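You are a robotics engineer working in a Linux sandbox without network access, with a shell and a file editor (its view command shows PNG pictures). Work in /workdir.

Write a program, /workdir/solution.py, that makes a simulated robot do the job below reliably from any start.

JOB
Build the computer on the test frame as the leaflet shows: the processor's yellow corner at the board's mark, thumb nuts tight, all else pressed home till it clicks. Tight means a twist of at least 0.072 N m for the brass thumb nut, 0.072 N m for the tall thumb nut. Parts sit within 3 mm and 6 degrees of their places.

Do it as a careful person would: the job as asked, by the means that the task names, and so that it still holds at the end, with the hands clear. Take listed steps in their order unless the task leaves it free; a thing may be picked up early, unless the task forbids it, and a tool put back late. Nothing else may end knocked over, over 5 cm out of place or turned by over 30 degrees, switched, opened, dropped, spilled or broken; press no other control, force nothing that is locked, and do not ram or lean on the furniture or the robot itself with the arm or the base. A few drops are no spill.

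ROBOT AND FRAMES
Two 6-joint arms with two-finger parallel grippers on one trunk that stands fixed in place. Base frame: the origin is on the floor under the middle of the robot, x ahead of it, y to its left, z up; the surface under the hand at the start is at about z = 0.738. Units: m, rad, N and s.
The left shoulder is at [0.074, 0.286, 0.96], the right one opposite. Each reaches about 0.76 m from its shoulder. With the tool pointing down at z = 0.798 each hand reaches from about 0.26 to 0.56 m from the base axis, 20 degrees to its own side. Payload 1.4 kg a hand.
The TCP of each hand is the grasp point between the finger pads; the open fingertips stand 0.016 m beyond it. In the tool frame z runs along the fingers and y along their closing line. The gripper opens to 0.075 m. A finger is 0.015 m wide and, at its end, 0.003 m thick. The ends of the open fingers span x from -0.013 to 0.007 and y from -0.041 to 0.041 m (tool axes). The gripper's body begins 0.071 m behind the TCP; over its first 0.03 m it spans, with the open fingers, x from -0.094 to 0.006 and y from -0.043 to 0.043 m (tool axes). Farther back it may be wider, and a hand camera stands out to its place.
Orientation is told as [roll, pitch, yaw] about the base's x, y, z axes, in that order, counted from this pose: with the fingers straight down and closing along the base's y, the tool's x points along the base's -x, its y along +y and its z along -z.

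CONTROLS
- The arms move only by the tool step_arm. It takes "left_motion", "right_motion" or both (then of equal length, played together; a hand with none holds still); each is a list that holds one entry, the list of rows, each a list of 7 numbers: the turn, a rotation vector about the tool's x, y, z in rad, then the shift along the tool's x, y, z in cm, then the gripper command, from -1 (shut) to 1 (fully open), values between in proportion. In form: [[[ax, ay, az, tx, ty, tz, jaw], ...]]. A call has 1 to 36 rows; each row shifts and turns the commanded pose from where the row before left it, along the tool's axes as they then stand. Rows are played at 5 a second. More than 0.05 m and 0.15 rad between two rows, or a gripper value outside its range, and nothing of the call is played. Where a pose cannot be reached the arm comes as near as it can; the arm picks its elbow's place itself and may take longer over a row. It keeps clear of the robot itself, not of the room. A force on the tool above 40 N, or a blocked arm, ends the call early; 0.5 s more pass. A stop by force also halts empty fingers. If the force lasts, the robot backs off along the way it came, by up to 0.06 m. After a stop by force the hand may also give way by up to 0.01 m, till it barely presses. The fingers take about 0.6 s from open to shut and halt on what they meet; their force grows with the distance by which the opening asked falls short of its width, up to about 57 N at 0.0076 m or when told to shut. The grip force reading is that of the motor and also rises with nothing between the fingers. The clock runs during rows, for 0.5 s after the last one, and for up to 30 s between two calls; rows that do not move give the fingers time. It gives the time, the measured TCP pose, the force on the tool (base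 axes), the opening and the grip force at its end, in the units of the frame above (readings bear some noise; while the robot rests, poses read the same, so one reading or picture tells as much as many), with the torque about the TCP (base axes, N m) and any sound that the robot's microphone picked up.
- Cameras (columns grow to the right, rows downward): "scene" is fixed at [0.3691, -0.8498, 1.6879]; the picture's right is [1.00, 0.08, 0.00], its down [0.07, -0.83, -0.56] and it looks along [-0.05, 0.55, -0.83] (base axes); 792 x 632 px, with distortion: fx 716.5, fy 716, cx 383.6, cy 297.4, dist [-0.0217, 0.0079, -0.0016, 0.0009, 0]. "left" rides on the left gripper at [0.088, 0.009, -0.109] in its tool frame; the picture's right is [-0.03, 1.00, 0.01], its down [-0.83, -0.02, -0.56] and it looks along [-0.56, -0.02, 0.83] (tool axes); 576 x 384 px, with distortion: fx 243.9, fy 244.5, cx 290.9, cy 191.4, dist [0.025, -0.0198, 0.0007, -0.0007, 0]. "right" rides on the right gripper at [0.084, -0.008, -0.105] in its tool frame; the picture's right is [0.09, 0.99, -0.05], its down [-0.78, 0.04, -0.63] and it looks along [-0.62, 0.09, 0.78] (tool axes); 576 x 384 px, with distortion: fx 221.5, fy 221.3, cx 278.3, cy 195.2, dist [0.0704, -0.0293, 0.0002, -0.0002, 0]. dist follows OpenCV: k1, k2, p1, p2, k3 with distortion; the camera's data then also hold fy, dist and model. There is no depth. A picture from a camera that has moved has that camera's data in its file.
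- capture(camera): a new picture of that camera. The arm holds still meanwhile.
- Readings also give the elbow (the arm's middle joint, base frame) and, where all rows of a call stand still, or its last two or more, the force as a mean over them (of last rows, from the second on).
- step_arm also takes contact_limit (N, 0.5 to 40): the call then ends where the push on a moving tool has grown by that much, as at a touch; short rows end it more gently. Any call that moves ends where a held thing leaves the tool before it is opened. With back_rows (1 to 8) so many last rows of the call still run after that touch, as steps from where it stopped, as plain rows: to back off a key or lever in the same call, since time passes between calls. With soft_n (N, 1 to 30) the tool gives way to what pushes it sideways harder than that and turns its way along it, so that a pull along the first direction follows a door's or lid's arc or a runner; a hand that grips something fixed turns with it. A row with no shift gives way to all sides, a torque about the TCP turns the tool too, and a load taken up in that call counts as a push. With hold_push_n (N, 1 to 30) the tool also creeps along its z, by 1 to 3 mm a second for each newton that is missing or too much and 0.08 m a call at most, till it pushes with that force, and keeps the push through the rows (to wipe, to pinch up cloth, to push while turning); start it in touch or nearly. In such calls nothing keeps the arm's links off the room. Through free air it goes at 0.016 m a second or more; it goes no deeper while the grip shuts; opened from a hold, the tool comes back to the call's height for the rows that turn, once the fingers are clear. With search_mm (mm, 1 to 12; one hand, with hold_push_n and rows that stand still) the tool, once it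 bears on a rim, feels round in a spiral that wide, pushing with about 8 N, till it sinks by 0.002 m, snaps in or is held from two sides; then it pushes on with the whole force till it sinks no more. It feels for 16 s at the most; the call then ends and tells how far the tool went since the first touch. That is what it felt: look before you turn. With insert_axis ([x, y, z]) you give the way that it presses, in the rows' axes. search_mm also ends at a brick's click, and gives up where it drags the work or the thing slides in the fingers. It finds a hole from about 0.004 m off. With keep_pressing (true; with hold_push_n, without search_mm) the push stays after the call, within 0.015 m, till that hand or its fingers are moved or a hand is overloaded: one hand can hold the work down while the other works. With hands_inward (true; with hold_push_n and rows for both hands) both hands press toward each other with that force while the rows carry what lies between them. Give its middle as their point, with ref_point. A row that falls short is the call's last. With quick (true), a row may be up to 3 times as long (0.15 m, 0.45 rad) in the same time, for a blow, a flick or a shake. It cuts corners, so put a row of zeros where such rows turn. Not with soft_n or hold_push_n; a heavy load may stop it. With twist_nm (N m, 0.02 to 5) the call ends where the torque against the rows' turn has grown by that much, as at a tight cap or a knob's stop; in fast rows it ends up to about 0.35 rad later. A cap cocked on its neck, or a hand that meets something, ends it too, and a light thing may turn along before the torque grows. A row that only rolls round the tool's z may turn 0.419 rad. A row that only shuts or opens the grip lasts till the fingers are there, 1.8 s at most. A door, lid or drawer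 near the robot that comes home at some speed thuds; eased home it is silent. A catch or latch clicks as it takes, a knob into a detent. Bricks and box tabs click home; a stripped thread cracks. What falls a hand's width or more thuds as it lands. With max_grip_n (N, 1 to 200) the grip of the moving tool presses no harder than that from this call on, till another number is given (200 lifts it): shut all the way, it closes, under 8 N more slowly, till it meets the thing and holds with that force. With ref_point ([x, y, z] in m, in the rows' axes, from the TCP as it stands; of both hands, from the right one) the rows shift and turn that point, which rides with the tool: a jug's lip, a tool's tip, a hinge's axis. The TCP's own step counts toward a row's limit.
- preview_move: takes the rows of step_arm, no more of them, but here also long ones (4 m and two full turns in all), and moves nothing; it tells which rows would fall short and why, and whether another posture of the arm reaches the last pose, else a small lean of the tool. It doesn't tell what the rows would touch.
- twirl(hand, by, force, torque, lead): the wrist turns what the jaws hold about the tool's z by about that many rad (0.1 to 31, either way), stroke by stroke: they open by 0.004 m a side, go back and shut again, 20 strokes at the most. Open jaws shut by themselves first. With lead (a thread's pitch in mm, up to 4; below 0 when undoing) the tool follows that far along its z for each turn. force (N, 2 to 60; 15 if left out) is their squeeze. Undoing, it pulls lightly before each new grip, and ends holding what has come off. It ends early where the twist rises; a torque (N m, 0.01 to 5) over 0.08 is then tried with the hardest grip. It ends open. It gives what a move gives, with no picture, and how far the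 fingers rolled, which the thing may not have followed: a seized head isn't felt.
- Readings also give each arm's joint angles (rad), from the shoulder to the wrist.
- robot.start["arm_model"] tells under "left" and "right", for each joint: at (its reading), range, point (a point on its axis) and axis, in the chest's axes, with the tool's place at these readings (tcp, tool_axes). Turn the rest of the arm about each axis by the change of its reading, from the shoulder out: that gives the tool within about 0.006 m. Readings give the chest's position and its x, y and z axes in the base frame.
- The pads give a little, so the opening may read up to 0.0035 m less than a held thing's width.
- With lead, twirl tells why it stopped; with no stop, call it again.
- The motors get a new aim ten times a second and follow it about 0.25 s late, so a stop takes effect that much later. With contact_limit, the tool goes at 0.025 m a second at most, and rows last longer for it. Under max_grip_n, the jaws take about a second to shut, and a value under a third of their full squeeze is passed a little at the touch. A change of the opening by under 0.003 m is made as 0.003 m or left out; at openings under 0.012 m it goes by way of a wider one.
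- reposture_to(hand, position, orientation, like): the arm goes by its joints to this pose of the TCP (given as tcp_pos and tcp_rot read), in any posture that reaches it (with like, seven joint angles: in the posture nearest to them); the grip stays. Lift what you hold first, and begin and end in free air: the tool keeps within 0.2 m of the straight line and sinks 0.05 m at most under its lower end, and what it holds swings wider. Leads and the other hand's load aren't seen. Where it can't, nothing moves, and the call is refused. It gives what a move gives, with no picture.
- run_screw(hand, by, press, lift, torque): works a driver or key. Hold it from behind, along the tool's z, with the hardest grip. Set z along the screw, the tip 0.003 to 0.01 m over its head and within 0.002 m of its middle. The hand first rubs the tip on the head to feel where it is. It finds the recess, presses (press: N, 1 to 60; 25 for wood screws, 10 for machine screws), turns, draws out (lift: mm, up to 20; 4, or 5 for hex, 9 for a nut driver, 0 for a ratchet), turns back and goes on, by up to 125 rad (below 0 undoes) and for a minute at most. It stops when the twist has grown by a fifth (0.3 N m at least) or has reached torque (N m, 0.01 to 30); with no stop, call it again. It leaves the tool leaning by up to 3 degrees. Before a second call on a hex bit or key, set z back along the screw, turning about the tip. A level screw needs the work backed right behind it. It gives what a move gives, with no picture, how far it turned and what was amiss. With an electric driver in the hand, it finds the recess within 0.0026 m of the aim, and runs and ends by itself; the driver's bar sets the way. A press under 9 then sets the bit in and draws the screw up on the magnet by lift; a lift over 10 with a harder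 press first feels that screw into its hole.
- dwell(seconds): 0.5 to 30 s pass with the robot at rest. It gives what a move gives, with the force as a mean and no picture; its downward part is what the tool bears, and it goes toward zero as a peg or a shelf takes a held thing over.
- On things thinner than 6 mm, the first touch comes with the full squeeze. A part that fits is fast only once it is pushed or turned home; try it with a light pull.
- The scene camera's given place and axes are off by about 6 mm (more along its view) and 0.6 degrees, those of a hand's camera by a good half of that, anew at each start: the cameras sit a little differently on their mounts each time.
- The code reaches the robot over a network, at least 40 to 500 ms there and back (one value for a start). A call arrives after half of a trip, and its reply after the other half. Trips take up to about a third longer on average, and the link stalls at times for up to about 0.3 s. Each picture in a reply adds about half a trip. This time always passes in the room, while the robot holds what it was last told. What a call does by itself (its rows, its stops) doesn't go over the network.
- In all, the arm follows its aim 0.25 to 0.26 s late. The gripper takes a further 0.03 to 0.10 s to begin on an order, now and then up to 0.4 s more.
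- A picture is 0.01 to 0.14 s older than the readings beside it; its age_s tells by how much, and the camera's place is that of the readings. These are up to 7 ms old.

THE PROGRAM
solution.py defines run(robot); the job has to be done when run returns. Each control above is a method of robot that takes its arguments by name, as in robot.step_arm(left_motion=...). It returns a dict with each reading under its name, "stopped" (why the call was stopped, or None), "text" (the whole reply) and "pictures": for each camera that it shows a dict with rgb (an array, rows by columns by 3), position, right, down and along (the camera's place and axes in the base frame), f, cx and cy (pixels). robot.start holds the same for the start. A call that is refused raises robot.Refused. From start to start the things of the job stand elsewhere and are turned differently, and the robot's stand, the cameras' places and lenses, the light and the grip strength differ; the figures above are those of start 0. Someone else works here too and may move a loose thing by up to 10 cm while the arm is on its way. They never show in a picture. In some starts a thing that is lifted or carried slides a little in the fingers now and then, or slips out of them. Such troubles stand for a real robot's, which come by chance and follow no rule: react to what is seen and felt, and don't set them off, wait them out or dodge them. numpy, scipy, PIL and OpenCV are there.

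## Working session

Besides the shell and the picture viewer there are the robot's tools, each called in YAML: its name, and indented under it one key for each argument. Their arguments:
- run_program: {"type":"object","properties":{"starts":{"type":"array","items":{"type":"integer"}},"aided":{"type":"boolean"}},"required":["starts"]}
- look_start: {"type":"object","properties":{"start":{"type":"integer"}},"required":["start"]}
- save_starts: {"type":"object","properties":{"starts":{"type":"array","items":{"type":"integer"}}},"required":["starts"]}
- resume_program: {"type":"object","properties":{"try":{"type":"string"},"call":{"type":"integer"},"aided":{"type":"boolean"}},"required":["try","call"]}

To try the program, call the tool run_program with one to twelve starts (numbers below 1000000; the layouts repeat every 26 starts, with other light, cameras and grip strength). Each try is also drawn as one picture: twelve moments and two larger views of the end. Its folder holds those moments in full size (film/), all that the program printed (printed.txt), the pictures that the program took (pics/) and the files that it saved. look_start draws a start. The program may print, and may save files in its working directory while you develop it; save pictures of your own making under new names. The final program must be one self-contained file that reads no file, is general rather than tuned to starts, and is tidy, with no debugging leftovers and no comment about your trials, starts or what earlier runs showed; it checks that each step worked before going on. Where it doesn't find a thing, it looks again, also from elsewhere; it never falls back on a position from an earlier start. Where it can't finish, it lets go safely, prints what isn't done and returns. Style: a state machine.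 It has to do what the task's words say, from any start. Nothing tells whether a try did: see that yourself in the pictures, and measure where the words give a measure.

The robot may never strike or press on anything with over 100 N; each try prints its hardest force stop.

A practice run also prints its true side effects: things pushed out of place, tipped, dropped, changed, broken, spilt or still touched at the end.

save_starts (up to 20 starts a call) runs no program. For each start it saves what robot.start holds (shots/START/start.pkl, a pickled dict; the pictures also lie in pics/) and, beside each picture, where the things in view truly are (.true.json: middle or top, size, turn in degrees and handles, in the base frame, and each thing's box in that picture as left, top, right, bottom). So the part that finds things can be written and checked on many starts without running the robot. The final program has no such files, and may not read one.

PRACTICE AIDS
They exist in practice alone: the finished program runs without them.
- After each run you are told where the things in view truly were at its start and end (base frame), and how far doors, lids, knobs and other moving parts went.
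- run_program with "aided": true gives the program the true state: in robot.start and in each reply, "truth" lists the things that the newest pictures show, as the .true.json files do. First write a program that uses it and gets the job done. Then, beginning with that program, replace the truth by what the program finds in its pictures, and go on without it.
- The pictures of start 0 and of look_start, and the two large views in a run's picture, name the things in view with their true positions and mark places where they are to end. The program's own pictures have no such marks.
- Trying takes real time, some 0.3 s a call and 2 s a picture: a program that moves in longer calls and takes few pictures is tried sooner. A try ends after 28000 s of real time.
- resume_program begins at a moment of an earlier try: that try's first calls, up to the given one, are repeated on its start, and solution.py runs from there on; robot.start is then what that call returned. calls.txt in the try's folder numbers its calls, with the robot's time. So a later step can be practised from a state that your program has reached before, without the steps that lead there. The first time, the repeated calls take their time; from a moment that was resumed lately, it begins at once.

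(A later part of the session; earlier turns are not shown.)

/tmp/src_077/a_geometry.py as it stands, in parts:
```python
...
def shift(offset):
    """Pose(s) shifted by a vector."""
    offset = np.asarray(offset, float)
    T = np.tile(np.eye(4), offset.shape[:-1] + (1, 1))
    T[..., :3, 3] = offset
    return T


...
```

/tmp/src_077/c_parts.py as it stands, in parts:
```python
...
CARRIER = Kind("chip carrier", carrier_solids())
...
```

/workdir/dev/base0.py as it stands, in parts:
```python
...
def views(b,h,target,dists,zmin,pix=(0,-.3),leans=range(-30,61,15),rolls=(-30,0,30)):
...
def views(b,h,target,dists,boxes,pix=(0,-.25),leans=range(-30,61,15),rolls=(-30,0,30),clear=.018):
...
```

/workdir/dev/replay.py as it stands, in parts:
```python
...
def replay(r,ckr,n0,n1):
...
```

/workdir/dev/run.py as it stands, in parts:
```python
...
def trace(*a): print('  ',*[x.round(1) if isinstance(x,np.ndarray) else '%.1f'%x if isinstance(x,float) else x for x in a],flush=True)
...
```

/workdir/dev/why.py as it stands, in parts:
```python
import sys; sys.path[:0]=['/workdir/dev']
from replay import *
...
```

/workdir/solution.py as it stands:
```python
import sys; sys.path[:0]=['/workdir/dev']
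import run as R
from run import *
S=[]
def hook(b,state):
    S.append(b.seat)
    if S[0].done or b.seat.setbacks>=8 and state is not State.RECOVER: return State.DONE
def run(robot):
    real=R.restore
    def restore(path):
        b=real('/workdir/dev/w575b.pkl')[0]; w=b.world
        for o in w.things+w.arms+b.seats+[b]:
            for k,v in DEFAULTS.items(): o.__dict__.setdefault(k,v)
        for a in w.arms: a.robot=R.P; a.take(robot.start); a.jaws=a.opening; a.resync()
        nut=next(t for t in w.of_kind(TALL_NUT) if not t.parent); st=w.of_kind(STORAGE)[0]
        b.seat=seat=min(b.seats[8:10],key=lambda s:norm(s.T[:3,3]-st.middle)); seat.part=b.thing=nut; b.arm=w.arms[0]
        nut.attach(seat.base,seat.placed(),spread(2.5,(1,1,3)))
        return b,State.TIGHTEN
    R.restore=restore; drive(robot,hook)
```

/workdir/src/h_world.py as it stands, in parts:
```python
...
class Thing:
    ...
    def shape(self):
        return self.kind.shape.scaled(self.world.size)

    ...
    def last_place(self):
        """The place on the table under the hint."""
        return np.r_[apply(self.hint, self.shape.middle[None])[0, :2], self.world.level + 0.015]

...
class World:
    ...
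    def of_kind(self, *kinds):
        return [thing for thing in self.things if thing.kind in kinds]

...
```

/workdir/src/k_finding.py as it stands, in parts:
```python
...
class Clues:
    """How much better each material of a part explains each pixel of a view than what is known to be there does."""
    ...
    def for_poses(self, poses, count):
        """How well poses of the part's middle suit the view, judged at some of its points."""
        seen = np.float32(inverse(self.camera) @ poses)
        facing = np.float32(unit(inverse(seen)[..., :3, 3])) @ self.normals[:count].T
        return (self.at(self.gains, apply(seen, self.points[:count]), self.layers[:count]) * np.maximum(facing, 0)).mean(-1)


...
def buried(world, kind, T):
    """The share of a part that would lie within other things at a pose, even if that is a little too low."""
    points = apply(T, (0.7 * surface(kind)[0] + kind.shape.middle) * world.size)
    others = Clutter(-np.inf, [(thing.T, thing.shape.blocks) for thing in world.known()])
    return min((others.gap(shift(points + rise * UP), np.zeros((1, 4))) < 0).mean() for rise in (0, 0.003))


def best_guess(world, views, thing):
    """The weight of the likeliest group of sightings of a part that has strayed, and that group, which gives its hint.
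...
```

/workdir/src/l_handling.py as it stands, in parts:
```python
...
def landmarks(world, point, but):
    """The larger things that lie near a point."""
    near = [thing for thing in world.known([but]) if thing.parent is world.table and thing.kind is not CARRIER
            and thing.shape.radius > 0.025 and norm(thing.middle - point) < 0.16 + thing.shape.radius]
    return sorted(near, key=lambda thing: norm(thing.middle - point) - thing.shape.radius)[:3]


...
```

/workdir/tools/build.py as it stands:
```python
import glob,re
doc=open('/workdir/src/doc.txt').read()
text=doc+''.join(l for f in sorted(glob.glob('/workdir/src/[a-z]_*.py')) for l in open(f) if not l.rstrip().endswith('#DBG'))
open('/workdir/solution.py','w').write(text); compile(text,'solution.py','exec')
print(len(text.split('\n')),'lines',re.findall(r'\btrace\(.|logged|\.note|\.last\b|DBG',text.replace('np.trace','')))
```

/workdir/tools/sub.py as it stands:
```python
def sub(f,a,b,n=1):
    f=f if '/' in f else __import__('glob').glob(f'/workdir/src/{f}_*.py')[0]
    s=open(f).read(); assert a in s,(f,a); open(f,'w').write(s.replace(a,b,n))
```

View /workdir/v/b.png

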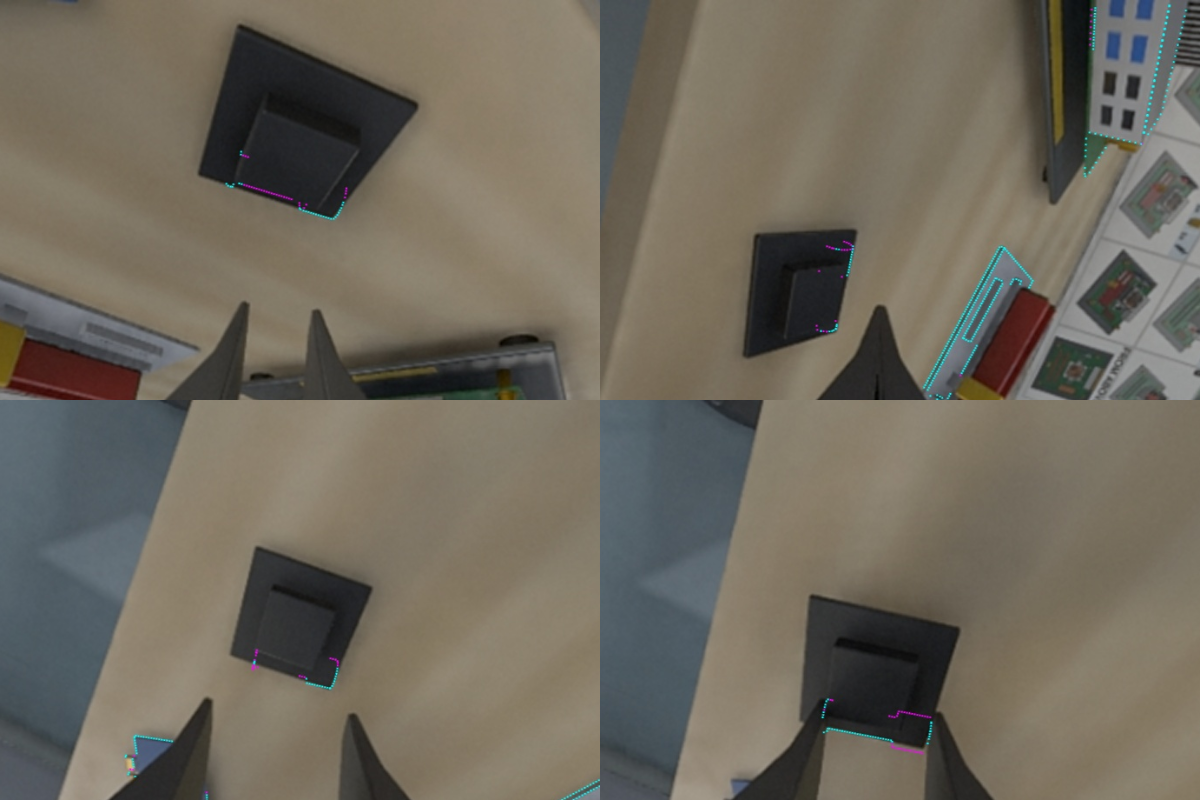

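```bash
cd /workdir && head -3 runs/079_start575/calls.txt; tail -1 runs/079_start575/calls.txt; grep -n "def carrier_solids" -A4 src/c_parts.py; mkdir -p runs/080_copy && cd runs/080_copy && ln -sf ../079_start575/pics ../079_start575/moves.txt ../079_start575/ck1*.pkl . && tail -n 252 ../079_start575/calls.txt | awk '{$1=NR+1217; print}' > calls.txt && cd ../.. && cat > /tmp/t7.py <<'E'
import sys; sys.path[:0]=['/workdir/dev']
from why import *
n0,n1,tr=map(int,sys.argv[1:4]); views=[]
for b,arm,v,n in replay('080_copy','080_copy',n0,n1):
    w=b.world; nut=b.thing; v.n=n; views.append(v); car=w.of_kind(CARRIER)[0]
    for t in landmarks(w,nut.last_place(),None): real_track(w,v,t)
    if tr: r=real_track(w,v,car); print(n,r,'q%.0f'%(w.last[0].quality*100),(car.middle*1e3).round(),end=' | ')
    if len(views) in (4,7):
        clues=[Clues(w,v,nut.kind) for v in views]; weight,group=best_guess(w,views,nut); print('\nweight',weight,group[0].place,'carrier',car.middle)
        for f,x,g in sorted(nut.guesses,key=lambda g:-g[0]*g[1])[:9]:
            if g: print('  %.2f %.2f bur %.2f clue %.2f'%(f,x,buried(w,nut.kind,g[0].rest),sum(c.for_poses((g[0].rest@shift(nut.shape.middle))[None],400)[0] for c in clues)),(g[0].place*1e3).round(),' '.join('%d:q%.0f,c%.0f,l%.0f'%(o.view.n%100,o.fit.quality*100,o.colour*100,o.fit.length) for o in g[:4]))
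E
python /tmp/t7.py 1249 1266 0 > /tmp/a.txt 2>&1 & python /tmp/t7.py 1249 1266 1 > /tmp/b.txt 2>&1; wait; cat /tmp/a.txt /tmp/b.txt
```

```text
1 0.1 s capture
2 0.2 s capture
3 3.3 s step_arm
1508 2546.4 s capture
109:def carrier_solids():
110-    """Round, so as to cover the square carrier however it is turned under the processor."""
111-    return [rod(0, 0, 38, (0, 2.6), "black"), rod(0, 0, 18, (2.6, 11.1), "black")]
112-
113-

weight 0.22111043764443097 [ 0.3797 -0.1515  0.7423] carrier [ 0.3508 -0.166   0.7415]
  1.20 0.20 bur 0.00 clue -0.45 [ 380. -151.  742.] 51:q62,c40,l45 57:q57,c40,l58 55:q57,c40,l9
  1.20 0.17 bur 0.12 clue -0.14 [ 363. -143.  742.] 57:q58,c40,l39 51:q58,c40,l15 55:q50,c40,l7
  1.20 0.12 bur 0.17 clue -0.52 [ 371. -176.  742.] 57:q61,c40,l37 51:q63,c40,l13 55:q39,c-1,l9
  1.00 0.13 bur 0.00 clue 0.78 [442.  27. 767.] 51:q47,c44,l72 57:q50,c37,l99 55:q50,c34,l75 53:q33,c50,l62
  1.00 0.13 bur 0.61 clue 0.14 [498.   7. 785.] 57:q61,c45,l34 53:q43,c44,l13
  1.00 0.10 bur 0.00 clue 0.90 [442.  29. 770.] 55:q49,c37,l75 57:q48,c37,l98 53:q35,c44,l116 51:q40,c35,l66
  1.00 0.10 bur 0.70 clue 0.12 [497.   8. 788.] 57:q57,c44,l32 53:q38,c31,l18
  1.00 0.07 bur 0.87 clue 0.17 [489.  12. 784.] 57:q54,c42,l25
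  1.20 0.05 bur 0.30 clue -0.41 [ 603. -142.  742.] 53:q57,c40,l42 55:q38,c13,l72

weight 0.5422531161091886 [ 0.3782 -0.1517  0.7425] carrier [ 0.3507 -0.1661  0.7416]
  1.20 0.47 bur 0.00 clue -0.49 [ 378. -152.  743.] 59:q61,c45,l75 66:q74,c40,l41 57:q64,c40,l56 61:q76,c40,l30
  1.00 0.51 bur 0.01 clue -0.68 [ 379. -153.  741.] 59:q71,c50,l75 57:q60,c40,l65 61:q59,c40,l62 51:q67,c40,l36
  1.20 0.34 bur 0.19 clue -0.68 [ 370. -177.  742.] 66:q67,c40,l45 57:q64,c40,l44 59:q67,c40,l29 61:q59,c40,l37
  1.20 0.31 bur 0.19 clue -0.71 [ 370. -177.  742.] 66:q62,c40,l46 57:q64,c40,l42 59:q66,c40,l30 61:q55,c40,l35
  1.20 0.26 bur 0.14 clue -0.12 [ 361. -145.  742.] 66:q61,c40,l37 57:q58,c40,l36 61:q60,c40,l30 59:q40,c30,l52
  1.20 0.23 bur 0.00 clue -0.81 [ 380. -151.  743.] 61:q63,c40,l66 51:q62,c40,l45 57:q52,c40,l67 59:q45,c36,l63
  1.20 0.21 bur 0.00 clue -0.23 [ 375. -154.  743.] 61:q64,c40,l66 57:q55,c40,l77 66:q56,c40,l49 51:q62,c40,l38
  1.00 0.14 bur 0.00 clue 0.90 [442.  28. 768.] 55:q54,c43,l64 51:q44,c44,l68 57:q48,c37,l114 53:q35,c45,l116
  1.00 0.09 bur 0.00 clue 0.78 [442.  27. 766.] 51:q42,c44,l52 55:q50,c37,l72 57:q47,c37,l60 53:q37,c42,l36
1251 False q38 [ 351. -166.  742.] | 1253 None q67 [ 351. -166.  742.] | 1255 True q46 [ 351. -166.  741.] | 1257 False q17 [ 351. -166.  741.] | 
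weight 0.26232102698404025 [ 0.3784 -0.1521  0.7423] carrier [ 0.3511 -0.1661  0.7413]
  1.20 0.23 bur 0.00 clue -0.29 [ 378. -152.  742.] 57:q65,c40,l43 51:q63,c40,l38 55:q38,c23,l6
  1.00 0.16 bur 0.87 clue 0.13 [500.   8. 784.] 57:q63,c47,l37 53:q41,c43,l14
  1.20 0.12 bur 0.17 clue -0.51 [ 371. -176.  742.] 57:q60,c40,l37 51:q62,c40,l15 55:q42,c0,l9
  1.20 0.11 bur 0.12 clue -0.13 [ 362. -144.  742.] 57:q53,c40,l36 51:q52,c40,l12 55:q42,c30,l5
  1.00 0.12 bur 0.00 clue 0.82 [441.  29. 769.] 55:q51,c40,l84 57:q49,c39,l96 53:q32,c48,l94 51:q42,c36,l54
  1.00 0.11 bur 0.00 clue 0.88 [442.  29. 773.] 57:q51,c42,l96 55:q49,c40,l83 53:q37,c50,l110 51:q39,c34,l65
  1.00 0.11 bur 0.27 clue -0.00 [482. -33. 748.] 57:q59,c42,l22 53:q54,c40,l26
  1.00 0.09 bur 0.00 clue 0.84 [441.  26. 767.] 55:q51,c40,l84 57:q51,c40,l100 51:q44,c38,l45 53:q34,c43,l62
  1.00 0.07 bur 0.88 clue 0.16 [490.  12. 785.] 57:q54,c44,l32
1259 False q17 [ 351. -166.  741.] | 1261 False q20 [ 351. -166.  741.] | 1266 False q21 [ 351. -166.  741.] | 
weight 0.5698463724540106 [ 0.3777 -0.1529  0.7423] carrier [ 0.3509 -0.1662  0.7414]
  1.20 0.49 bur 0.00 clue -0.38 [ 378. -153.  742.] 61:q72,c40,l46 66:q73,c40,l42 57:q64,c40,l47 59:q61,c40,l50
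  1.00 0.52 bur 0.00 clue -0.42 [ 378. -152.  741.] 61:q71,c40,l56 57:q68,c41,l48 66:q66,c40,l48 59:q66,c40,l44
  1.20 0.35 bur 0.19 clue -0.71 [ 370. -177.  742.] 66:q62,c40,l45 57:q62,c40,l40 59:q71,c40,l27 61:q62,c40,l33
  1.20 0.30 bur 0.00 clue -0.22 [ 374. -153.  743.] 61:q71,c43,l58 66:q76,c40,l43 57:q66,c40,l45 59:q62,c40,l50
  1.20 0.29 bur 0.00 clue -0.61 [ 379. -152.  743.] 59:q55,c47,l81 61:q63,c40,l53 51:q62,c40,l40 57:q54,c40,l68
  1.20 0.21 bur 0.14 clue -0.13 [ 362. -145.  742.] 66:q62,c40,l40 61:q57,c40,l34 57:q52,c40,l40 59:q40,c31,l50
  1.00 0.14 bur 0.00 clue 0.91 [442.  29. 769.] 55:q50,c42,l74 57:q49,c38,l102 51:q45,c39,l47 53:q35,c46,l93
  1.20 0.11 bur 0.00 clue -0.19 [ 374. -154.  742.] 61:q64,c40,l62 59:q58,c40,l67 51:q51,c40,l30 66:q43,c27,l82
  1.00 0.11 bur 0.00 clue 0.80 [442.  27. 766.] 55:q52,c40,l64 51:q47,c42,l64 57:q46,c37,l105 53:q0,c0,l0
```

```bash
cd /workdir; ls; ls src; grep -n "def weighed" -B30 -A40 src/k_*.py | head -150
```

```text
__pycache__
data
dev
pics
runs
shots
solution.py
src
start0
tools
v
a_geometry.py
b_solids.py
c_parts.py
d_vision.py
doc.txt
e_kinematics.py
f_estimate.py
g_arm.py
h_world.py
i_motion.py
j_transfer.py
k_finding.py
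l_handling.py
m_machine.py
270-            chosen.append(T)
271-    return [T @ shift(-kind.shape.middle * world.size) for T in chosen[:14]]
272-
273-
274-def consensus(world, clues, thing, T, tilt):
275-    """Sightings of a part in the one pose near T that suits all views best, and their weight. It may tilt by so many degrees."""
276-    middle = shift(apply(T, thing.shape.middle[None])[0])
277-    views = [one.view for one in nearest_to(clues, middle[:3, 3])]
278-    for wobble in (tilt, tilt / 3):
279-        H, g = np.linalg.inv(play(T, middle, (wobble + 0.01, wobble + 0.01, 10), (10, 10, wobble / 2 + 0.01))), np.zeros(6)
280-        for one in (Sighting(world, view, thing.guise, T, wobble) for view in views):
281-            information = blunted(one.fit.information, play(T, middle, 1.5, 2.5)) * one.score
282-            H, g = H + information, g + information @ to_twist(inverse(T) @ one.view.arm.camera().T @ one.fit.pose)
283-        T = T @ from_twist(np.linalg.solve(H, g))
284-    group = sorted((Sighting(world, view, thing.guise, T, 0, expected=True) for view in views), key=lambda one: -one.score)
285-    for one in group:
286-        one.wobble = min(tilt, 6)
287-    return sum(one.score * one.fit.quality / (1 + (one.aside / 0.004) ** 2) - 0.04 * min(one.fit.length / 50, 1) for one in group), group
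288-
289-
290-def buried(world, kind, T):
291-    """The share of a part that would lie within other things at a pose, even if that is a little too low."""
292-    points = apply(T, (0.7 * surface(kind)[0] + kind.shape.middle) * world.size)
293-    others = Clutter(-np.inf, [(thing.T, thing.shape.blocks) for thing in world.known()])
294-    return min((others.gap(shift(points + rise * UP), np.zeros((1, 4))) < 0).mean() for rise in (0, 0.003))
295-
296-
297-def best_guess(world, views, thing):
298-    """The weight of the likeliest group of sightings of a part that has strayed, and that group, which gives its hint.
299-    Lying flat on the table counts for more, and lying within other things for less."""
300:    def weighed(favour, weight, group):
301-        T = group[0].rest
302-        colours = sum(one.for_poses(T[None] @ shift(thing.shape.middle), 400)[0] for one in nearest_to(clues, group[0].place))
303-        return (favour * weight + 0.04 * np.clip(colours, -1, 1)) * np.interp(buried(world, kind, T), (0.2, 0.5), (1, 0.3)), group
304-
305-    clues, kind = [Clues(world, view, thing.guise) for view in views], thing.guise
306-    resting = sorted(sightings_of(world, views, [thing], True), key=lambda one: -one.score)[:6]
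307-    guesses = [(1.2 + 0.05 * one.rest[2, 2], one.rest, kind.wobble) for one in resting]
308-    guesses += [(1, T, 10) for T in [*fallen_poses(world, clues, kind), thing.hint] if T is not None]
309-    results = [(favour, *consensus(world, clues, thing, T, tilt)) for favour, T, tilt in guesses]
310-    thing.guesses = results  #DBG
311-    weight, group = max((weighed(*result) for result in results if result[2]), key=lambda one: one[0], default=(0, []))
312-    thing.hint = group[0].rest if weight > 0.01 else thing.hint
313-    return weight, group
```

```bash
cd /workdir; cp /tmp/solution_077.py solution.py; cat /tmp/t7.py; echo ------; cat /tmp/t3.py; echo -----; diff -r /tmp/src_077 src | head -200
```

```text
import sys; sys.path[:0]=['/workdir/dev']
from why import *
n0,n1,tr=map(int,sys.argv[1:4]); views=[]
for b,arm,v,n in replay('080_copy','080_copy',n0,n1):
    w=b.world; nut=b.thing; v.n=n; views.append(v); car=w.of_kind(CARRIER)[0]
    for t in landmarks(w,nut.last_place(),None): real_track(w,v,t)
    if tr: r=real_track(w,v,car); print(n,r,'q%.0f'%(w.last[0].quality*100),(car.middle*1e3).round(),end=' | ')
    if len(views) in (4,7):
        clues=[Clues(w,v,nut.kind) for v in views]; weight,group=best_guess(w,views,nut); print('\nweight',weight,group[0].place,'carrier',car.middle)
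        for f,x,g in sorted(nut.guesses,key=lambda g:-g[0]*g[1])[:9]:
            if g: print('  %.2f %.2f bur %.2f clue %.2f'%(f,x,buried(w,nut.kind,g[0].rest),sum(c.for_poses((g[0].rest@shift(nut.shape.middle))[None],400)[0] for c in clues)),(g[0].place*1e3).round(),' '.join('%d:q%.0f,c%.0f,l%.0f'%(o.view.n%100,o.fit.quality*100,o.colour*100,o.fit.length) for o in g[:4]))
------
import sys; sys.path[:0]=['/workdir/dev']
from rebuild import *
b=restore('/tmp/w575b.pkl')[0]; w=b.world
board=w.of_kind(BOARD)[0]; nut=next(t for t in w.of_kind(TALL_NUT) if not t.parent); st=w.of_kind(STORAGE)[0]
seat=min(b.seats[8:10],key=lambda s:norm(s.T[:3,3]-st.middle)); nut.hint=seat.T; views=[]
for ns in ((1529,1531,1533,1537),(1539,1541,1545)):
    for n in ns:
        views.append(view_at(w,n,b.ops[n]))
        for t in landmarks(w,seat.T[:3,3],None): real_track(w,views[-1],t)
    clues=[Clues(w,v,nut.kind) for v in views]; weight,group=best_guess(w,views,nut); print('weight',weight)
    for f,x,g in sorted(nut.guesses,key=lambda g:-g[0]*g[1])[:12]:
        if g: print('  %.2f %.2f bur %.2f clue %.2f'%(f,x,buried(w,nut.kind,g[0].rest),sum(c.for_poses((g[0].rest@shift(nut.shape.middle))[None],400)[0] for c in clues)),(g[0].place*1e3).round(),g[0].rest[:3,2].round(2),' '.join('%d:q%.0f,c%.0f,l%.0f'%(o.view.n%100,o.fit.quality*100,o.colour*100,o.fit.length) for o in g[:2]))
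establish(w,[o.view for o in group],{nut:group}); print('found',nut.found,nut.middle,nut.T[:3,2])
level_roll(nut); why_route(w,nut,seat.T)
Pk(open('/tmp/w575c.pkl','wb')).dump((b,None))
-----
diff -r /tmp/src_077/h_world.py src/h_world.py
15c15
<         self.wobble, self.denied, self.set_downs = kind.wobble, False, 0
---
>         self.wobble, self.denied, self.set_downs, self.failed_meetings = kind.wobble, False, 0, ()
diff -r /tmp/src_077/j_transfer.py src/j_transfer.py
154c154,155
<     """A pose in the air, over the table if may be, in which the left and the right hand can hold a part from these poses."""
---
>     """A pose in the air in which the left and the right hand can hold a part from these poses. If may be, it is over the
>     table, and turned otherwise than those in which passing the part has failed."""
163a165
>     costs += sum(1.5 * np.exp(-1.5 * np.square((poses - T)[:, :3, :3]).sum((1, 2))) for T in thing.failed_meetings)
diff -r /tmp/src_077/k_finding.py src/k_finding.py
289a290,296
> def buried(world, kind, T):
>     """The share of a part that would lie within other things at a pose, even if that is a little too low."""
>     points = apply(T, (0.7 * surface(kind)[0] + kind.shape.middle) * world.size)
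>     others = Clutter(-np.inf, [(thing.T, thing.shape.blocks) for thing in world.known()])
>     return min((others.gap(shift(points + rise * UP), np.zeros((1, 4))) < 0).mean() for rise in (0, 0.003))
> 
> 
292c299,304
<     Lying flat on the table counts for more."""
---
>     Lying flat on the table counts for more, and lying within other things for less."""
>     def weighed(favour, weight, group):
>         T = group[0].rest
>         colours = sum(one.for_poses(T[None] @ shift(thing.shape.middle), 400)[0] for one in nearest_to(clues, group[0].place))
>         return (favour * weight + 0.04 * np.clip(colours, -1, 1)) * np.interp(buried(world, kind, T), (0.2, 0.5), (1, 0.3)), group
> 
299c311
<     weight, group = max(((favour * weight, group) for favour, weight, group in results if group), key=lambda one: one[0], default=(0, []))
---
>     weight, group = max((weighed(*result) for result in results if result[2]), key=lambda one: one[0], default=(0, []))
diff -r /tmp/src_077/l_handling.py src/l_handling.py
392c392,396
<         self.presses, self.wound, self.tight = 0, 0.0, False
---
>         self.begin()
> 
>     def begin(self):
>         """Start the count anew of what is done to the part on this seat."""
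>         self.presses, self.misses, self.wound, self.tight = 0, 0, 0.0, False
643c647,648
<         if arm.opening < 0.006:
---
>         seat.misses = seat.misses + 1 if arm.opening < 0.006 else 0
>         if seat.misses:
diff -r /tmp/src_077/m_machine.py src/m_machine.py
86a87,88
>             if state is State.HAND_OVER:
>                 self.thing.failed_meetings += (self.leg.meeting,)
159c161,162
<         """Look for a part that may have fallen in any way: round where it was last seen, then round where it seems to be."""
---
>         """Look for a part that may have fallen in any way: round where it was last seen, then round where it seems to be.
>         Faint signs count only at a place that has been looked at closely."""
161c164
<         for distance, count, enough in ((0.2, 4, 0.5), (0.14, 3, 0.1)):
---
>         for distance, count, enough in ((0.2, 4, 0.5), (0.14, 3, 0.1), (0.14, 3, 0.1)):
164c167,168
<             views += look_round(world, thing.last_place(), distance + thing.shape.radius, count)
---
>             place = thing.last_place()
>             views += look_round(world, place, distance + thing.shape.radius, count, views[4:])
167c171
<             if weight > enough:
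---
>             if weight > 0.5 or weight > enough and norm(thing.last_place() - place) < 0.07:
183c187,188
<             seat.part, seat.wound, seat.tight = thing, 0.0, False
---
>             seat.part = thing
>             seat.begin()
246c251,252
<         self.arm, seat.way, seat.presses, seat.wound, seat.tight = self.leg.arm, self.leg.way, 0, 0.0, False
---
>         self.arm, seat.way = self.leg.arm, self.leg.way
>         seat.begin()
272c278
<             if seat.tight or not overwound and within(entered):
---
>             if seat.misses < 2 and (seat.tight or not overwound and within(entered)):
```

```bash
cd /workdir; sed -n 195,272p src/k_finding.py; sed -n 150,195p src/m_machine.py; grep -il "SEARCH" runs/07[0-9]*/printed.txt | head -50
```

```text
class Clues:
    """How much better each material of a part explains each pixel of a view than what is known to be there does."""

    def __init__(self, world, view, kind):
        def enlarged(image):
            return cv2.resize(np.float32(image), tuple(map(int, view.size)), interpolation=cv2.INTER_NEAREST)

        def around(mask):
            return enlarged(cv2.dilate(np.uint8(mask), None))

        self.view, self.camera = view, view.arm.camera().T
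        points, self.normals, materials = surface(kind)
        self.points, (materials, self.layers) = points * np.float32(world.size), np.unique(materials, return_inverse=True)
        pixels = np.stack(np.meshgrid(*(np.arange(1, size, 3) for size in view.size)), -1)
        body, _, shown, nearness = view.cast(world.bodies(view), pixels)
        rays = view.rays(pixels) @ self.camera[:3, :3].T
        table = np.maximum(rays[..., 2] / (world.level - self.camera[2, 3]), 0.1)
        familiar = enlarged((body >= 0) | (world.chart.room(self.camera[:3, 3] + rays / table[..., None]) > 0.006))
        familiar *= 1 - around(np.isin(body, range(len(view.hands) + 1)))
        known = np.max([around(shown == one) * view.odds(view.features, one) for one in np.unique(shown)], 0)
        gains = [np.log((view.odds(view.features, one) + 1) / (known + 1.5)) for one in materials]
        self.gains = np.stack([np.clip(gain, -2, 2 * familiar) for gain in gains], -1)
        metals = np.isin(materials, [MATERIAL[name] for name in ("mirror", "steel", "copper")])
        self.gains[..., materials == MATERIAL["mirror"]] = self.gains.max(-1, where=metals, initial=-2, keepdims=True)
        self.depth = (enlarged(1 / np.maximum(nearness, table)) + 0.005) * view.valid
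        self.width = kind.shape.radius * view.focal[0] / (self.camera[2, 3] - world.level + 0.04)

    def at(self, image, points, layers):
        """The values of an image at points in the camera's axes; zero where they do not show."""
        rows, columns = self.view.cells(self.view.project(points))
        return image[rows, columns, layers] * (abs(points[..., 2]) < self.depth[rows, columns])

    def for_places(self, places):
        blobs = cv2.GaussianBlur((self.gains * np.bincount(self.layers)).max(-1, initial=0), (0, 0), 0.25 * self.width)
        return self.at(np.sqrt(blobs)[..., None] - 2, apply(inverse(self.camera), places), 0)

    def for_poses(self, poses, count):
        """How well poses of the part's middle suit the view, judged at some of its points."""
        seen = np.float32(inverse(self.camera) @ poses)
        facing = np.float32(unit(inverse(seen)[..., :3, 3])) @ self.normals[:count].T
        return (self.at(self.gains, apply(seen, self.points[:count]), self.layers[:count]) * np.maximum(facing, 0)).mean(-1)


def nearest_to(clues, place):
    """Those of some clues that show a place best."""
    return sorted((one for one in clues if one.for_places(place[None])[0]), key=lambda one: norm(one.camera[:3, 3] - place))[:7]


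def bred_poses(clues, kind, place):
    """A few different poses of a part's middle about a place, bred from random ones to suit the clues; with their scores."""
    poses, random = shift(place) @ ORIENTATIONS.reshape(-1, 10, 4, 4), np.random.default_rng(0)
    for scatter, kept in zip(np.geomspace(0.4, 0.03, 24), np.geomspace(50, 4, 24).astype(int)):
        scores = sum(one.for_poses(poses, 120 if kept > 12 else 400) for one in clues)
        order = np.argsort(-scores.max(1))
        best, scores = poses[order, scores.argmax(1)[order]], scores.max(1)[order]
        alike = np.einsum("aij,btij->abt", best[:, :3, :3], (best[:, None] @ kind.turns)[..., :3, :3]).max(-1) > 2.85
        keep = np.flatnonzero(~np.tril(alike, -1).any(1))[:kept]
        turns, shifts = random.normal(size=(2, 24, 3)) * np.linspace(0, scatter, 24)[:, None]
        poses = best[keep, None] @ pose(Rotation.from_rotvec(turns).as_matrix(), shifts * kind.shape.radius / 2)
    return zip(scores[keep], best[keep])


def fallen_poses(world, clues, kind):
    """The poses of a part that the clues speak for most, a few for each of the likeliest places."""
    step, found = 0.003 + kind.shape.radius / 5, []
    places = np.mgrid[0.1:0.9:step, -0.8:0.8:step, 0.004:0.09:step].reshape(3, -1).T + world.level * UP
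    places = places[world.chart.room(places) > 0]
    votes = sum(one.for_places(places) for one in clues)
    while len(found) < 36 and votes.max() > 0:
        place = places[votes.argmax()]
        votes[norm(places - place) < kind.shape.radius] = 0
        found += bred_poses(nearest_to(clues, place), kind, place)
    chosen = []
    for score, T in sorted(found, key=lambda entry: -entry[0]):
        if score > 0.05 and sum(norm((T - other)[:3, 3]) < 2 * kind.shape.radius for other in chosen) < 4 + 2 * (len(chosen) < 6):
            chosen.append(T)
    return [T @ shift(-kind.shape.middle * world.size) for T in chosen[:14]]

        for distance in (0.16, 0.23) if thing.hint is not None else ():
            place = thing.last_place()
            views += look_round(world, place, distance + thing.shape.radius, 2, views)
            lost = [one for one in world.things if not one.parent and one.hint is not None and norm(one.hint[:2, 3] - place[:2]) < 0.12]
            for kind in dict.fromkeys(one.kind for one in lost):
                discover(world, views, [one for one in lost if one.kind is kind], strayed=True)
            if thing.found:
                return State.PLAN if thing.kind in NUTS else State.CHOOSE
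        return State.SEARCH

    def search(self):
        """Look for a part that may have fallen in any way: round where it was last seen, then round where it seems to be.
        Faint signs count only at a place that has been looked at closely."""
        world, thing, views = self.world, self.thing, []
        for distance, count, enough in ((0.2, 4, 0.5), (0.14, 3, 0.1), (0.14, 3, 0.1)):
            if thing.hint is None:
                break
            place = thing.last_place()
            views += look_round(world, place, distance + thing.shape.radius, count, views[4:])
            weight, group = best_guess(world, views, thing)
            trace('guess', *['%.2f' % (f * w) for f, w, _ in sorted(thing.guesses, key=lambda g: -g[0] * g[1])[:6]], thing.last_place()[:2] * 1e3)  #DBG
            if weight > 0.5 or weight > enough and norm(thing.last_place() - place) < 0.07:
                establish(world, [one.view for one in group], {thing: group})
            if thing.found:
                return State.PLAN if thing.kind in NUTS else State.CHOOSE
        self.seat.setbacks, thing.hint = self.seat.setbacks + 2.5, None
        return State.SURVEY

    def plan(self):
        """Choose hands and grasps for the part, or else bring the part, what carries it or its seat within reach."""
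        world, thing, tray, work = self.world, self.thing, self.tray, self.seat.marks()[0]
        seat = next(seat for seat in [self.seat, *self.seats] if seat.kind is thing.kind)
        for one in [work, *thing.chain()] if not isinstance(thing.parent, Arm) else ():
            make_sure_of(world, one)
        level_roll(thing)
        seat.way = UPRIGHT
        if thing.kind in NUTS and thing.parent is world.table and seat.bears(thing):
            seat.part = thing
            seat.begin()
            return State.TIGHTEN
        shunned = [(tray.middle + 0.08 * inward(arm, tray.T), 0.15) for arm in world.arms if seat is not self.seat and tray.found]
        route = Route(world, thing, seat.T, shunned)
        self.leg = route.first_leg()
        if isinstance(thing.parent, Arm):
            if self.leg:
                return self.onward()
runs/070_start482/printed.txt
runs/070_start487/printed.txt
runs/070_start488/printed.txt
runs/070_start496/printed.txt
runs/070_start501/printed.txt
runs/072_start524/printed.txt
runs/072_start527/printed.txt
runs/072_start529/printed.txt
runs/072_start532/printed.txt
runs/072_start533/printed.txt
runs/072_start534/printed.txt
runs/072_start540/printed.txt
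runs/072_start542/printed.txt
runs/072_start545/printed.txt
runs/076_start547/printed.txt
runs/076_start551/printed.txt
runs/076_start554/printed.txt
runs/076_start556/printed.txt
runs/076_start557/printed.txt
runs/076_start561/printed.txt
runs/076_start562/printed.txt
runs/076_start567/printed.txt
runs/079_start575/printed.txt
```

```bash
cd /workdir; grep -i "SEARCH" runs/0[67][0-9]*/printed.txt | grep -i "tall" | head -30
```

```text
runs/069_start454/printed.txt:@1128 t1825 real2491 SEARCH tall thumb nut 
runs/072_start534/printed.txt:@1107 t2046 real2591 SEARCH tall thumb nut 
runs/072_start534/printed.txt:@1139 t2113 real2654 SEARCH tall thumb nut 
runs/079_start575/printed.txt:@1249 t2094 real40 SEARCH tall thumb nut 
runs/079_start575/printed.txt:@1305 t2216 real137 SEARCH tall thumb nut 
runs/079_start575/printed.txt:@1373 t2343 real250 SEARCH tall thumb nut 
runs/079_start575/printed.txt:@1426 t2456 real332 SEARCH tall thumb nut 
```

```bash
cd /workdir; python - <<'E'
import sys; sys.path[:0]=['tools']
from sub import sub
sub('k','''    Lying flat on the table counts for more, and lying within other things for less."""''','''    Lying flat on the table counts for more, and lying within other things for less. The black nut's outline suits the
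    edges of many dark things, so the colours have to speak for it too."""''')
sub('k','''        return (favour * weight + 0.04 * np.clip(colours, -1, 1))''','''        favour *= np.interp(colours, (0, 0.6), (0.1, 1)) if kind is TALL_NUT else 1
        return (favour * weight + 0.04 * np.clip(colours, -1, 1))''')
E
grep -n "guise" src/h_world.py | head; (timeout 280 python /tmp/t7.py 1249 1266 0 > /tmp/o7.txt 2>&1 &) ; timeout 280 python /tmp/t3.py > /tmp/o3.txt 2>&1; sleep 5; cat /tmp/o7.txt; echo; cut -c1-200 /tmp/o3.txt
```

```text
11:        self.world, self.kind, self.guise = world, kind, kind
66:        """Forget the pose, but for a hint of where to look. The board takes on the guise of all that has been fitted to it."""
71:            self.guise = Kind("computer", [solid.moved(pose(T[:3, :3], T[:3, 3] / self.world.size)) for one, T in places.items()

weight 0.15774473831265498 [0.4421 0.027  0.7672] carrier [ 0.3508 -0.166   0.7415]
  1.20 0.20 bur 0.00 clue -0.45 [ 380. -151.  742.] 51:q62,c40,l45 57:q57,c40,l58 55:q57,c40,l9
  1.20 0.17 bur 0.12 clue -0.14 [ 363. -143.  742.] 57:q58,c40,l39 51:q58,c40,l15 55:q50,c40,l7
  1.20 0.12 bur 0.17 clue -0.52 [ 371. -176.  742.] 57:q61,c40,l37 51:q63,c40,l13 55:q39,c-1,l9
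  1.00 0.13 bur 0.00 clue 0.78 [442.  27. 767.] 51:q47,c44,l72 57:q50,c37,l99 55:q50,c34,l75 53:q33,c50,l62
  1.00 0.13 bur 0.61 clue 0.14 [498.   7. 785.] 57:q61,c45,l34 53:q43,c44,l13
  1.00 0.10 bur 0.00 clue 0.90 [442.  29. 770.] 55:q49,c37,l75 57:q48,c37,l98 53:q35,c44,l116 51:q40,c35,l66
  1.00 0.10 bur 0.70 clue 0.12 [497.   8. 788.] 57:q57,c44,l32 53:q38,c31,l18
  1.00 0.07 bur 0.87 clue 0.17 [489.  12. 784.] 57:q54,c42,l25
  1.20 0.05 bur 0.30 clue -0.41 [ 603. -142.  742.] 53:q57,c40,l42 55:q38,c13,l72

weight 0.164551539418446 [0.4422 0.0265 0.7656] carrier [ 0.3508 -0.1661  0.7415]
  1.20 0.49 bur 0.00 clue -0.40 [ 378. -153.  742.] 61:q73,c40,l47 59:q61,c45,l68 66:q77,c40,l35 57:q65,c40,l46
  1.20 0.30 bur 0.18 clue -0.74 [ 370. -178.  742.] 66:q65,c40,l44 57:q65,c40,l39 61:q57,c40,l38 59:q62,c40,l32
  1.20 0.21 bur 0.15 clue -0.13 [ 362. -145.  742.] 66:q61,c40,l32 61:q59,c40,l33 57:q50,c40,l38 59:q48,c32,l41
  1.20 0.18 bur 0.00 clue -1.24 [ 381. -149.  743.] 61:q65,c40,l70 51:q65,c40,l45 57:q55,c40,l70 66:q51,c40,l68
  1.20 0.15 bur 0.00 clue -0.21 [ 374. -155.  743.] 61:q63,c40,l64 57:q60,c40,l57 66:q57,c40,l41 51:q53,c40,l28
  1.00 0.14 bur 0.00 clue 0.68 [442.  26. 766.] 51:q48,c46,l59 55:q51,c40,l74 57:q49,c37,l111 53:q39,c48,l28
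  1.00 0.11 bur 0.00 clue 0.86 [442.  28. 767.] 57:q47,c36,l110 51:q49,c37,l45 55:q49,c34,l68 53:q31,c48,l105
  1.00 0.09 bur 0.00 clue 0.20 [486. -33. 752.] 57:q56,c55,l38 53:q50,c40,l28 66:q19,c0,l44
  1.00 0.07 bur 0.00 clue 0.82 [442.  27. 766.] 51:q44,c43,l67 57:q50,c38,l96 55:q49,c37,l72 53:q27,c0,l63

weight 0.14751048341232828
  1.00 0.12 bur 0.00 clue 0.70 [440.  28. 768.] [-0.49 -0.87 -0.  ] 31:q47,c45,l76 29:q51,c40,l69
  1.00 0.11 bur 0.90 clue 0.12 [483.  15. 785.] [ 0.88 -0.23 -0.41] 31:q60,c40,l24 37:q45,c35,l32
  1.00 0.11 bur 0.00 clue 0.68 [441.  29. 767.] [-0.48 -0.88  0.02] 29:q54,c40,l64 31:q40,c44,l114
  1.00 0.06 bur 1.00 clue -0.07 [495.  12. 787.] [ 0.87 -0.3  -0.38] 37:q55,c42,l47
  1.20 0.04 bur 0.17 clue -0.75 [ 604. -140.  742.] [ 0.19  0.98 -0.01] 31:q57,c40,l50 33:q43,c13,l80
  1.00 0.05 bur 0.02 clue 0.65 [441.  28. 764.] [-0.53 -0.83  0.19] 29:q56,c40,l51 31:q38,c42,l121
  1.00 0.04 bur 0.89 clue 0.16 [484.  15. 783.] [-0.9   0.32  0.29] 31:q51,c40,l12 37:q36,c26,l10
  1.00 0.03 bur 0.14 clue 0.63 [444.  29. 762.] [-0.63 -0.72  0.29] 29:q55,c46,l58 37:q53,c40,l43
  1.00 0.01 bur 0.00 clue 0.69 [442.  30. 767.] [ 0.57  0.76 -0.32] 29:q44,c39,l58 31:q35,c45,l109
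  1.00 0.01 bur 0.46 clue 0.05 [516.  60. 789.] [-0.65  0.66  0.37] 33:q45,c42,l24 29:q21,c0,l37
  1.00 0.00 bur 0.08 clue 0.70 [440.  27. 765.] [ 0.49  0.86 -0.17] 29:q44,c36,l58 33:q43,c31,l51
weight 0.19622782913120956
  1.00 0.16 bur 0.00 clue 1.37 [441.  29. 767.] [-0.51 -0.86  0.05] 41:q51,c47,l117 29:q45,c40,l67
  1.00 0.14 bur 0.00 clue 1.38 [441.  28. 768.] [-0.5  -0.87  0.02] 41:q50,c45,l121 29:q46,c42,l65
  1.00 0.12 bur 0.00 clue 1.27 [441.  29. 770.] [-0.5  -0.86  0.05] 41:q48,c46,l148 29:q51,c40,l63
  1.00 0.12 bur 0.61 clue 0.36 [483.  13. 790.] [-0.82  0.5  -0.27] 39:q61,c40,l29 41:q49,c39,l33
  1.00 0.12 bur 0.94 clue 0.54 [483.  15. 788.] [-0.9   0.43 -0.09] 37:q54,c40,l27 41:q48,c40,l19
  1.00 0.11 bur 0.78 clue 0.08 [483.  14. 789.] [ 0.9  -0.23 -0.38] 41:q54,c40,l64 31:q55,c40,l19
  1.20 0.09 bur 0.45 clue -0.76 [ 565. -193.  742.] [-0.22 -0.98 -0.01] 31:q60,c40,l54 33:q53,c40,l23
  1.00 0.09 bur 0.82 clue 0.60 [481.  15. 788.] [-0.94  0.34  0.04] 31:q51,c40,l27 41:q54,c40,l14
  1.00 0.06 bur 0.00 clue 1.32 [441.  29. 768.] [-0.5  -0.86  0.07] 41:q48,c45,l119 29:q51,c40,l68
  1.20 0.03 bur 0.27 clue -0.87 [ 605. -141.  742.] [ 0.2   0.98 -0.03] 31:q53,c40,l25 45:q48,c24,l48
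  1.00 0.01 bur 0.00 clue 1.38 [440.  28. 767.] [ 0.5   0.82 -0.27] 29:q48,c51,l25 31:q36,c45,l106
  1.00 0.01 bur 0.00 clue 1.20 [440.  29. 768.] [ 0.49  0.83 -0.28] 29:q42,c50,l63 31:q35,c45,l105
found True [0.4411 0.0289 0.7682] [-0.5197 -0.8526  0.0547]
taking [2.7873 5.6003] ending [0.198 0.419] by reach [0.0007 0.2706] places 286 r 0.47124643394028354 leg 7.6 L-85[0,0,30]_L-45[0,0,30]=~7
L 0 [ 0.   0.  30.5] 0.0128 0.0 take inf chart 30 [('heat sink', 1.3)]
L 0 [ 0.   0.  30.5] 0.0128 0.0 take inf chart 30 [('heat sink', 1.3)]
L -10 [ 0.   0.  30.5] 0.0128 0.0 take inf chart 30 [('heat sink', 0.9)]
L -10 [ 0.   0.  30.5] 0.0128 0.0 take inf chart 30 [('heat sink', 0.9)]
L -10 [ 0.   0.  30.5] 0.0128 0.0 take inf chart 30 [('heat sink', 1.4)]
L -10 [ 0.   0.  30.5] 0.0128 0.0 take inf chart 30 [('heat sink', 1.4)]
```

```bash
cd /workdir; cat dev/stub_575.py; cp dev/stub_575.py solution.py; ls -la runs | tail -5
```

```text
import sys; sys.path[:0]=['/workdir/dev']
import run as R
from run import *
S=[]
def hook(b,state):
    S.append(b.seat)
    if S[0].done or b.seat.setbacks>=8 and state is not State.RECOVER: return State.DONE
def run(robot):
    real=R.restore
    def restore(path):
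        b=real('/workdir/dev/w575b.pkl')[0]; w=b.world
        for o in w.things+w.arms+b.seats+[b]:
            for k,v in DEFAULTS.items(): o.__dict__.setdefault(k,v)
        for a in w.arms: a.robot=R.P; a.take(robot.start); a.jaws=a.opening; a.resync()
        nut=next(t for t in w.of_kind(TALL_NUT) if not t.parent); st=w.of_kind(STORAGE)[0]
        b.seat=seat=min(b.seats[8:10],key=lambda s:norm(s.T[:3,3]-st.middle)); seat.part=b.thing=nut; b.arm=w.arms[0]
        nut.attach(seat.base,seat.placed(),spread(2.5,(1,1,3)))
        return b,State.TIGHTEN
    R.restore=restore; drive(robot,hook)
drwxr-xr-x   4 agent agent  4096 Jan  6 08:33 077_start579
drwxr-xr-x   4 agent agent  4096 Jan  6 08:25 077_start580
drwxr-xr-x   4 agent agent  4096 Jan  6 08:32 077_start581
drwxr-xr-x   4 agent agent  4096 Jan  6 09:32 079_start575
drwxr-xr-x   2 agent agent  4096 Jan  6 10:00 080_copy
```

resume_program:
  try: "077_start575"
  call: 1256
  aided: true

```text
start 575: the program ran to its end; ended at 2637 s after 302 calls; force stops 0; side effects: none; picture: runs/080_start575/film.png
truly, at the start (base frame, m): test frame middle [0.502, 0.044, 0.754], turned 158.0 degrees; mainboard middle [0.642, 0.385, 0.752], turned -113.0 degrees; processor middle [0.353, -0.167, 0.749], turned 110.0 degrees; heat sink middle [0.764, -0.36, 0.754], turned -78.0 degrees; brass thumb nut middle [0.358, 0.151, 0.743], turned 48.0 degrees; brass thumb nut middle [0.32, 0.167, 0.743], turned 1.0 degrees; brass thumb nut middle [0.459, 0.271, 0.743], turned 85.0 degrees; brass thumb nut middle [0.45, 0.342, 0.743], turned 13.0 degrees; storage module middle [0.435, -0.187, 0.744], turned 176.0 degrees; tall thumb nut middle [0.554, -0.312, 0.743], turned -165.0 degrees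; tall thumb nut middle [0.366, -0.342, 0.743], turned 61.0 degrees; cooling fan middle [0.511, -0.391, 0.744], turned 4.0 degrees; fan guard middle [0.41, -0.462, 0.742], turned 41.0 degrees; memory module middle [0.568, -0.198, 0.756], turned 82.0 degrees; memory module middle [0.6, -0.203, 0.756], turned 82.0 degrees; network card middle [0.358, -0.258, 0.742], turned 119.0 degrees
truly, at the end (base frame, m): test frame middle [0.5, 0.047, 0.754], turned 158.0 degrees; mainboard middle [0.5, 0.047, 0.776], turned 158.0 degrees; heat sink middle [0.499, 0.035, 0.787], turned -22.0 degrees; brass thumb nut middle [0.459, 0.143, 0.773], turned -4.0 degrees; brass thumb nut middle [0.404, 0.006, 0.773], turned 81.0 degrees; brass thumb nut middle [0.549, -0.03, 0.773], turned 126.0 degrees; brass thumb nut middle [0.596, 0.087, 0.773], turned -16.0 degrees; storage module middle [0.435, 0.057, 0.77], turned 158.0 degrees; tall thumb nut middle [0.461, 0.051, 0.793], turned 122.0 degrees; tall thumb nut middle [0.366, -0.342, 0.743], turned 61.0 degrees; cooling fan middle [0.511, -0.391, 0.744], turned 4.0 degrees; fan guard middle [0.41, -0.462, 0.742], turned 41.0 degrees; memory module middle [0.568, -0.198, 0.756], turned 82.0 degrees; memory module middle [0.6, -0.203, 0.756], turned 82.0 degrees; network card middle [0.358, -0.258, 0.742], turned 119.0 degrees; yellow boot stick middle [0.542, -0.218, 0.762], turned -107.0 degrees
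```

```bash
cd /workdir; grep "^@" runs/080_start575/printed.txt | cut -c1-100 | head -40; python tools/build.py; python -m py_compile solution.py && echo ok; grep -c "DBG\|trace(" solution.py; grep -n "open(\|truth\|pickle\|imwrite" solution.py | head; wc solution.py; python -m pyflakes solution.py 2>&1 | head; diff /tmp/solution_077.py solution.py | grep -c '^[<>]'; cp solution.py /tmp/solution_081.py; cp -r src /tmp/src_081
```

```text
@1219 t2048 real1 TIGHTEN tall thumb nut 
@1230 t2064 real18 RECOVER tall thumb nut 
@1235 t2072 real24 CHOOSE  
@1235 t2072 real24 CHECK tall thumb nut 
@1238 t2078 real30 TIGHTEN tall thumb nut 
@1248 t2088 real41 RECOVER tall thumb nut 
@1253 t2097 real47 CHOOSE  
@1253 t2097 real47 CHECK tall thumb nut 
@1253 t2097 real47 RECOVER tall thumb nut 
@1258 t2102 real50 SEARCH tall thumb nut 
@1272 t2141 real104 PLAN tall thumb nut 
@1274 t2160 real124 TAKE tall thumb nut 7.2 R-65[0,0,30]=~14
@1294 t2195 real168 RECOVER tall thumb nut 
@1301 t2210 real182 SEARCH tall thumb nut 
@1318 t2260 real240 PLAN tall thumb nut 
@1318 t2260 real243 TAKE tall thumb nut 9.8 R-65[0,0,30]=~28
@1336 t2305 real289 RECOVER tall thumb nut 
@1343 t2319 real304 SEARCH tall thumb nut 
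@1359 t2362 real360 PLAN tall thumb nut 
@1359 t2362 real368 TAKE tall thumb nut 10.0 R0[0,0,18]_L-45[0,0,30]=~14
@1371 t2398 real409 SET_DOWN tall thumb nut 
@1382 t2412 real443 PLAN tall thumb nut 
@1382 t2412 real443 TAKE tall thumb nut 1.9 L-40[0,0,30]=
@1398 t2437 real465 INSERT tall thumb nut 
@1414 t2460 real507 CHECK tall thumb nut 
@1415 t2460 real508 TIGHTEN tall thumb nut 
@1518 t2637 real840 CHECK tall thumb nut 
3428 lines []
ok
3
  3427  21267 176017 solution.py
python3.13: No module named pyflakes
53
```

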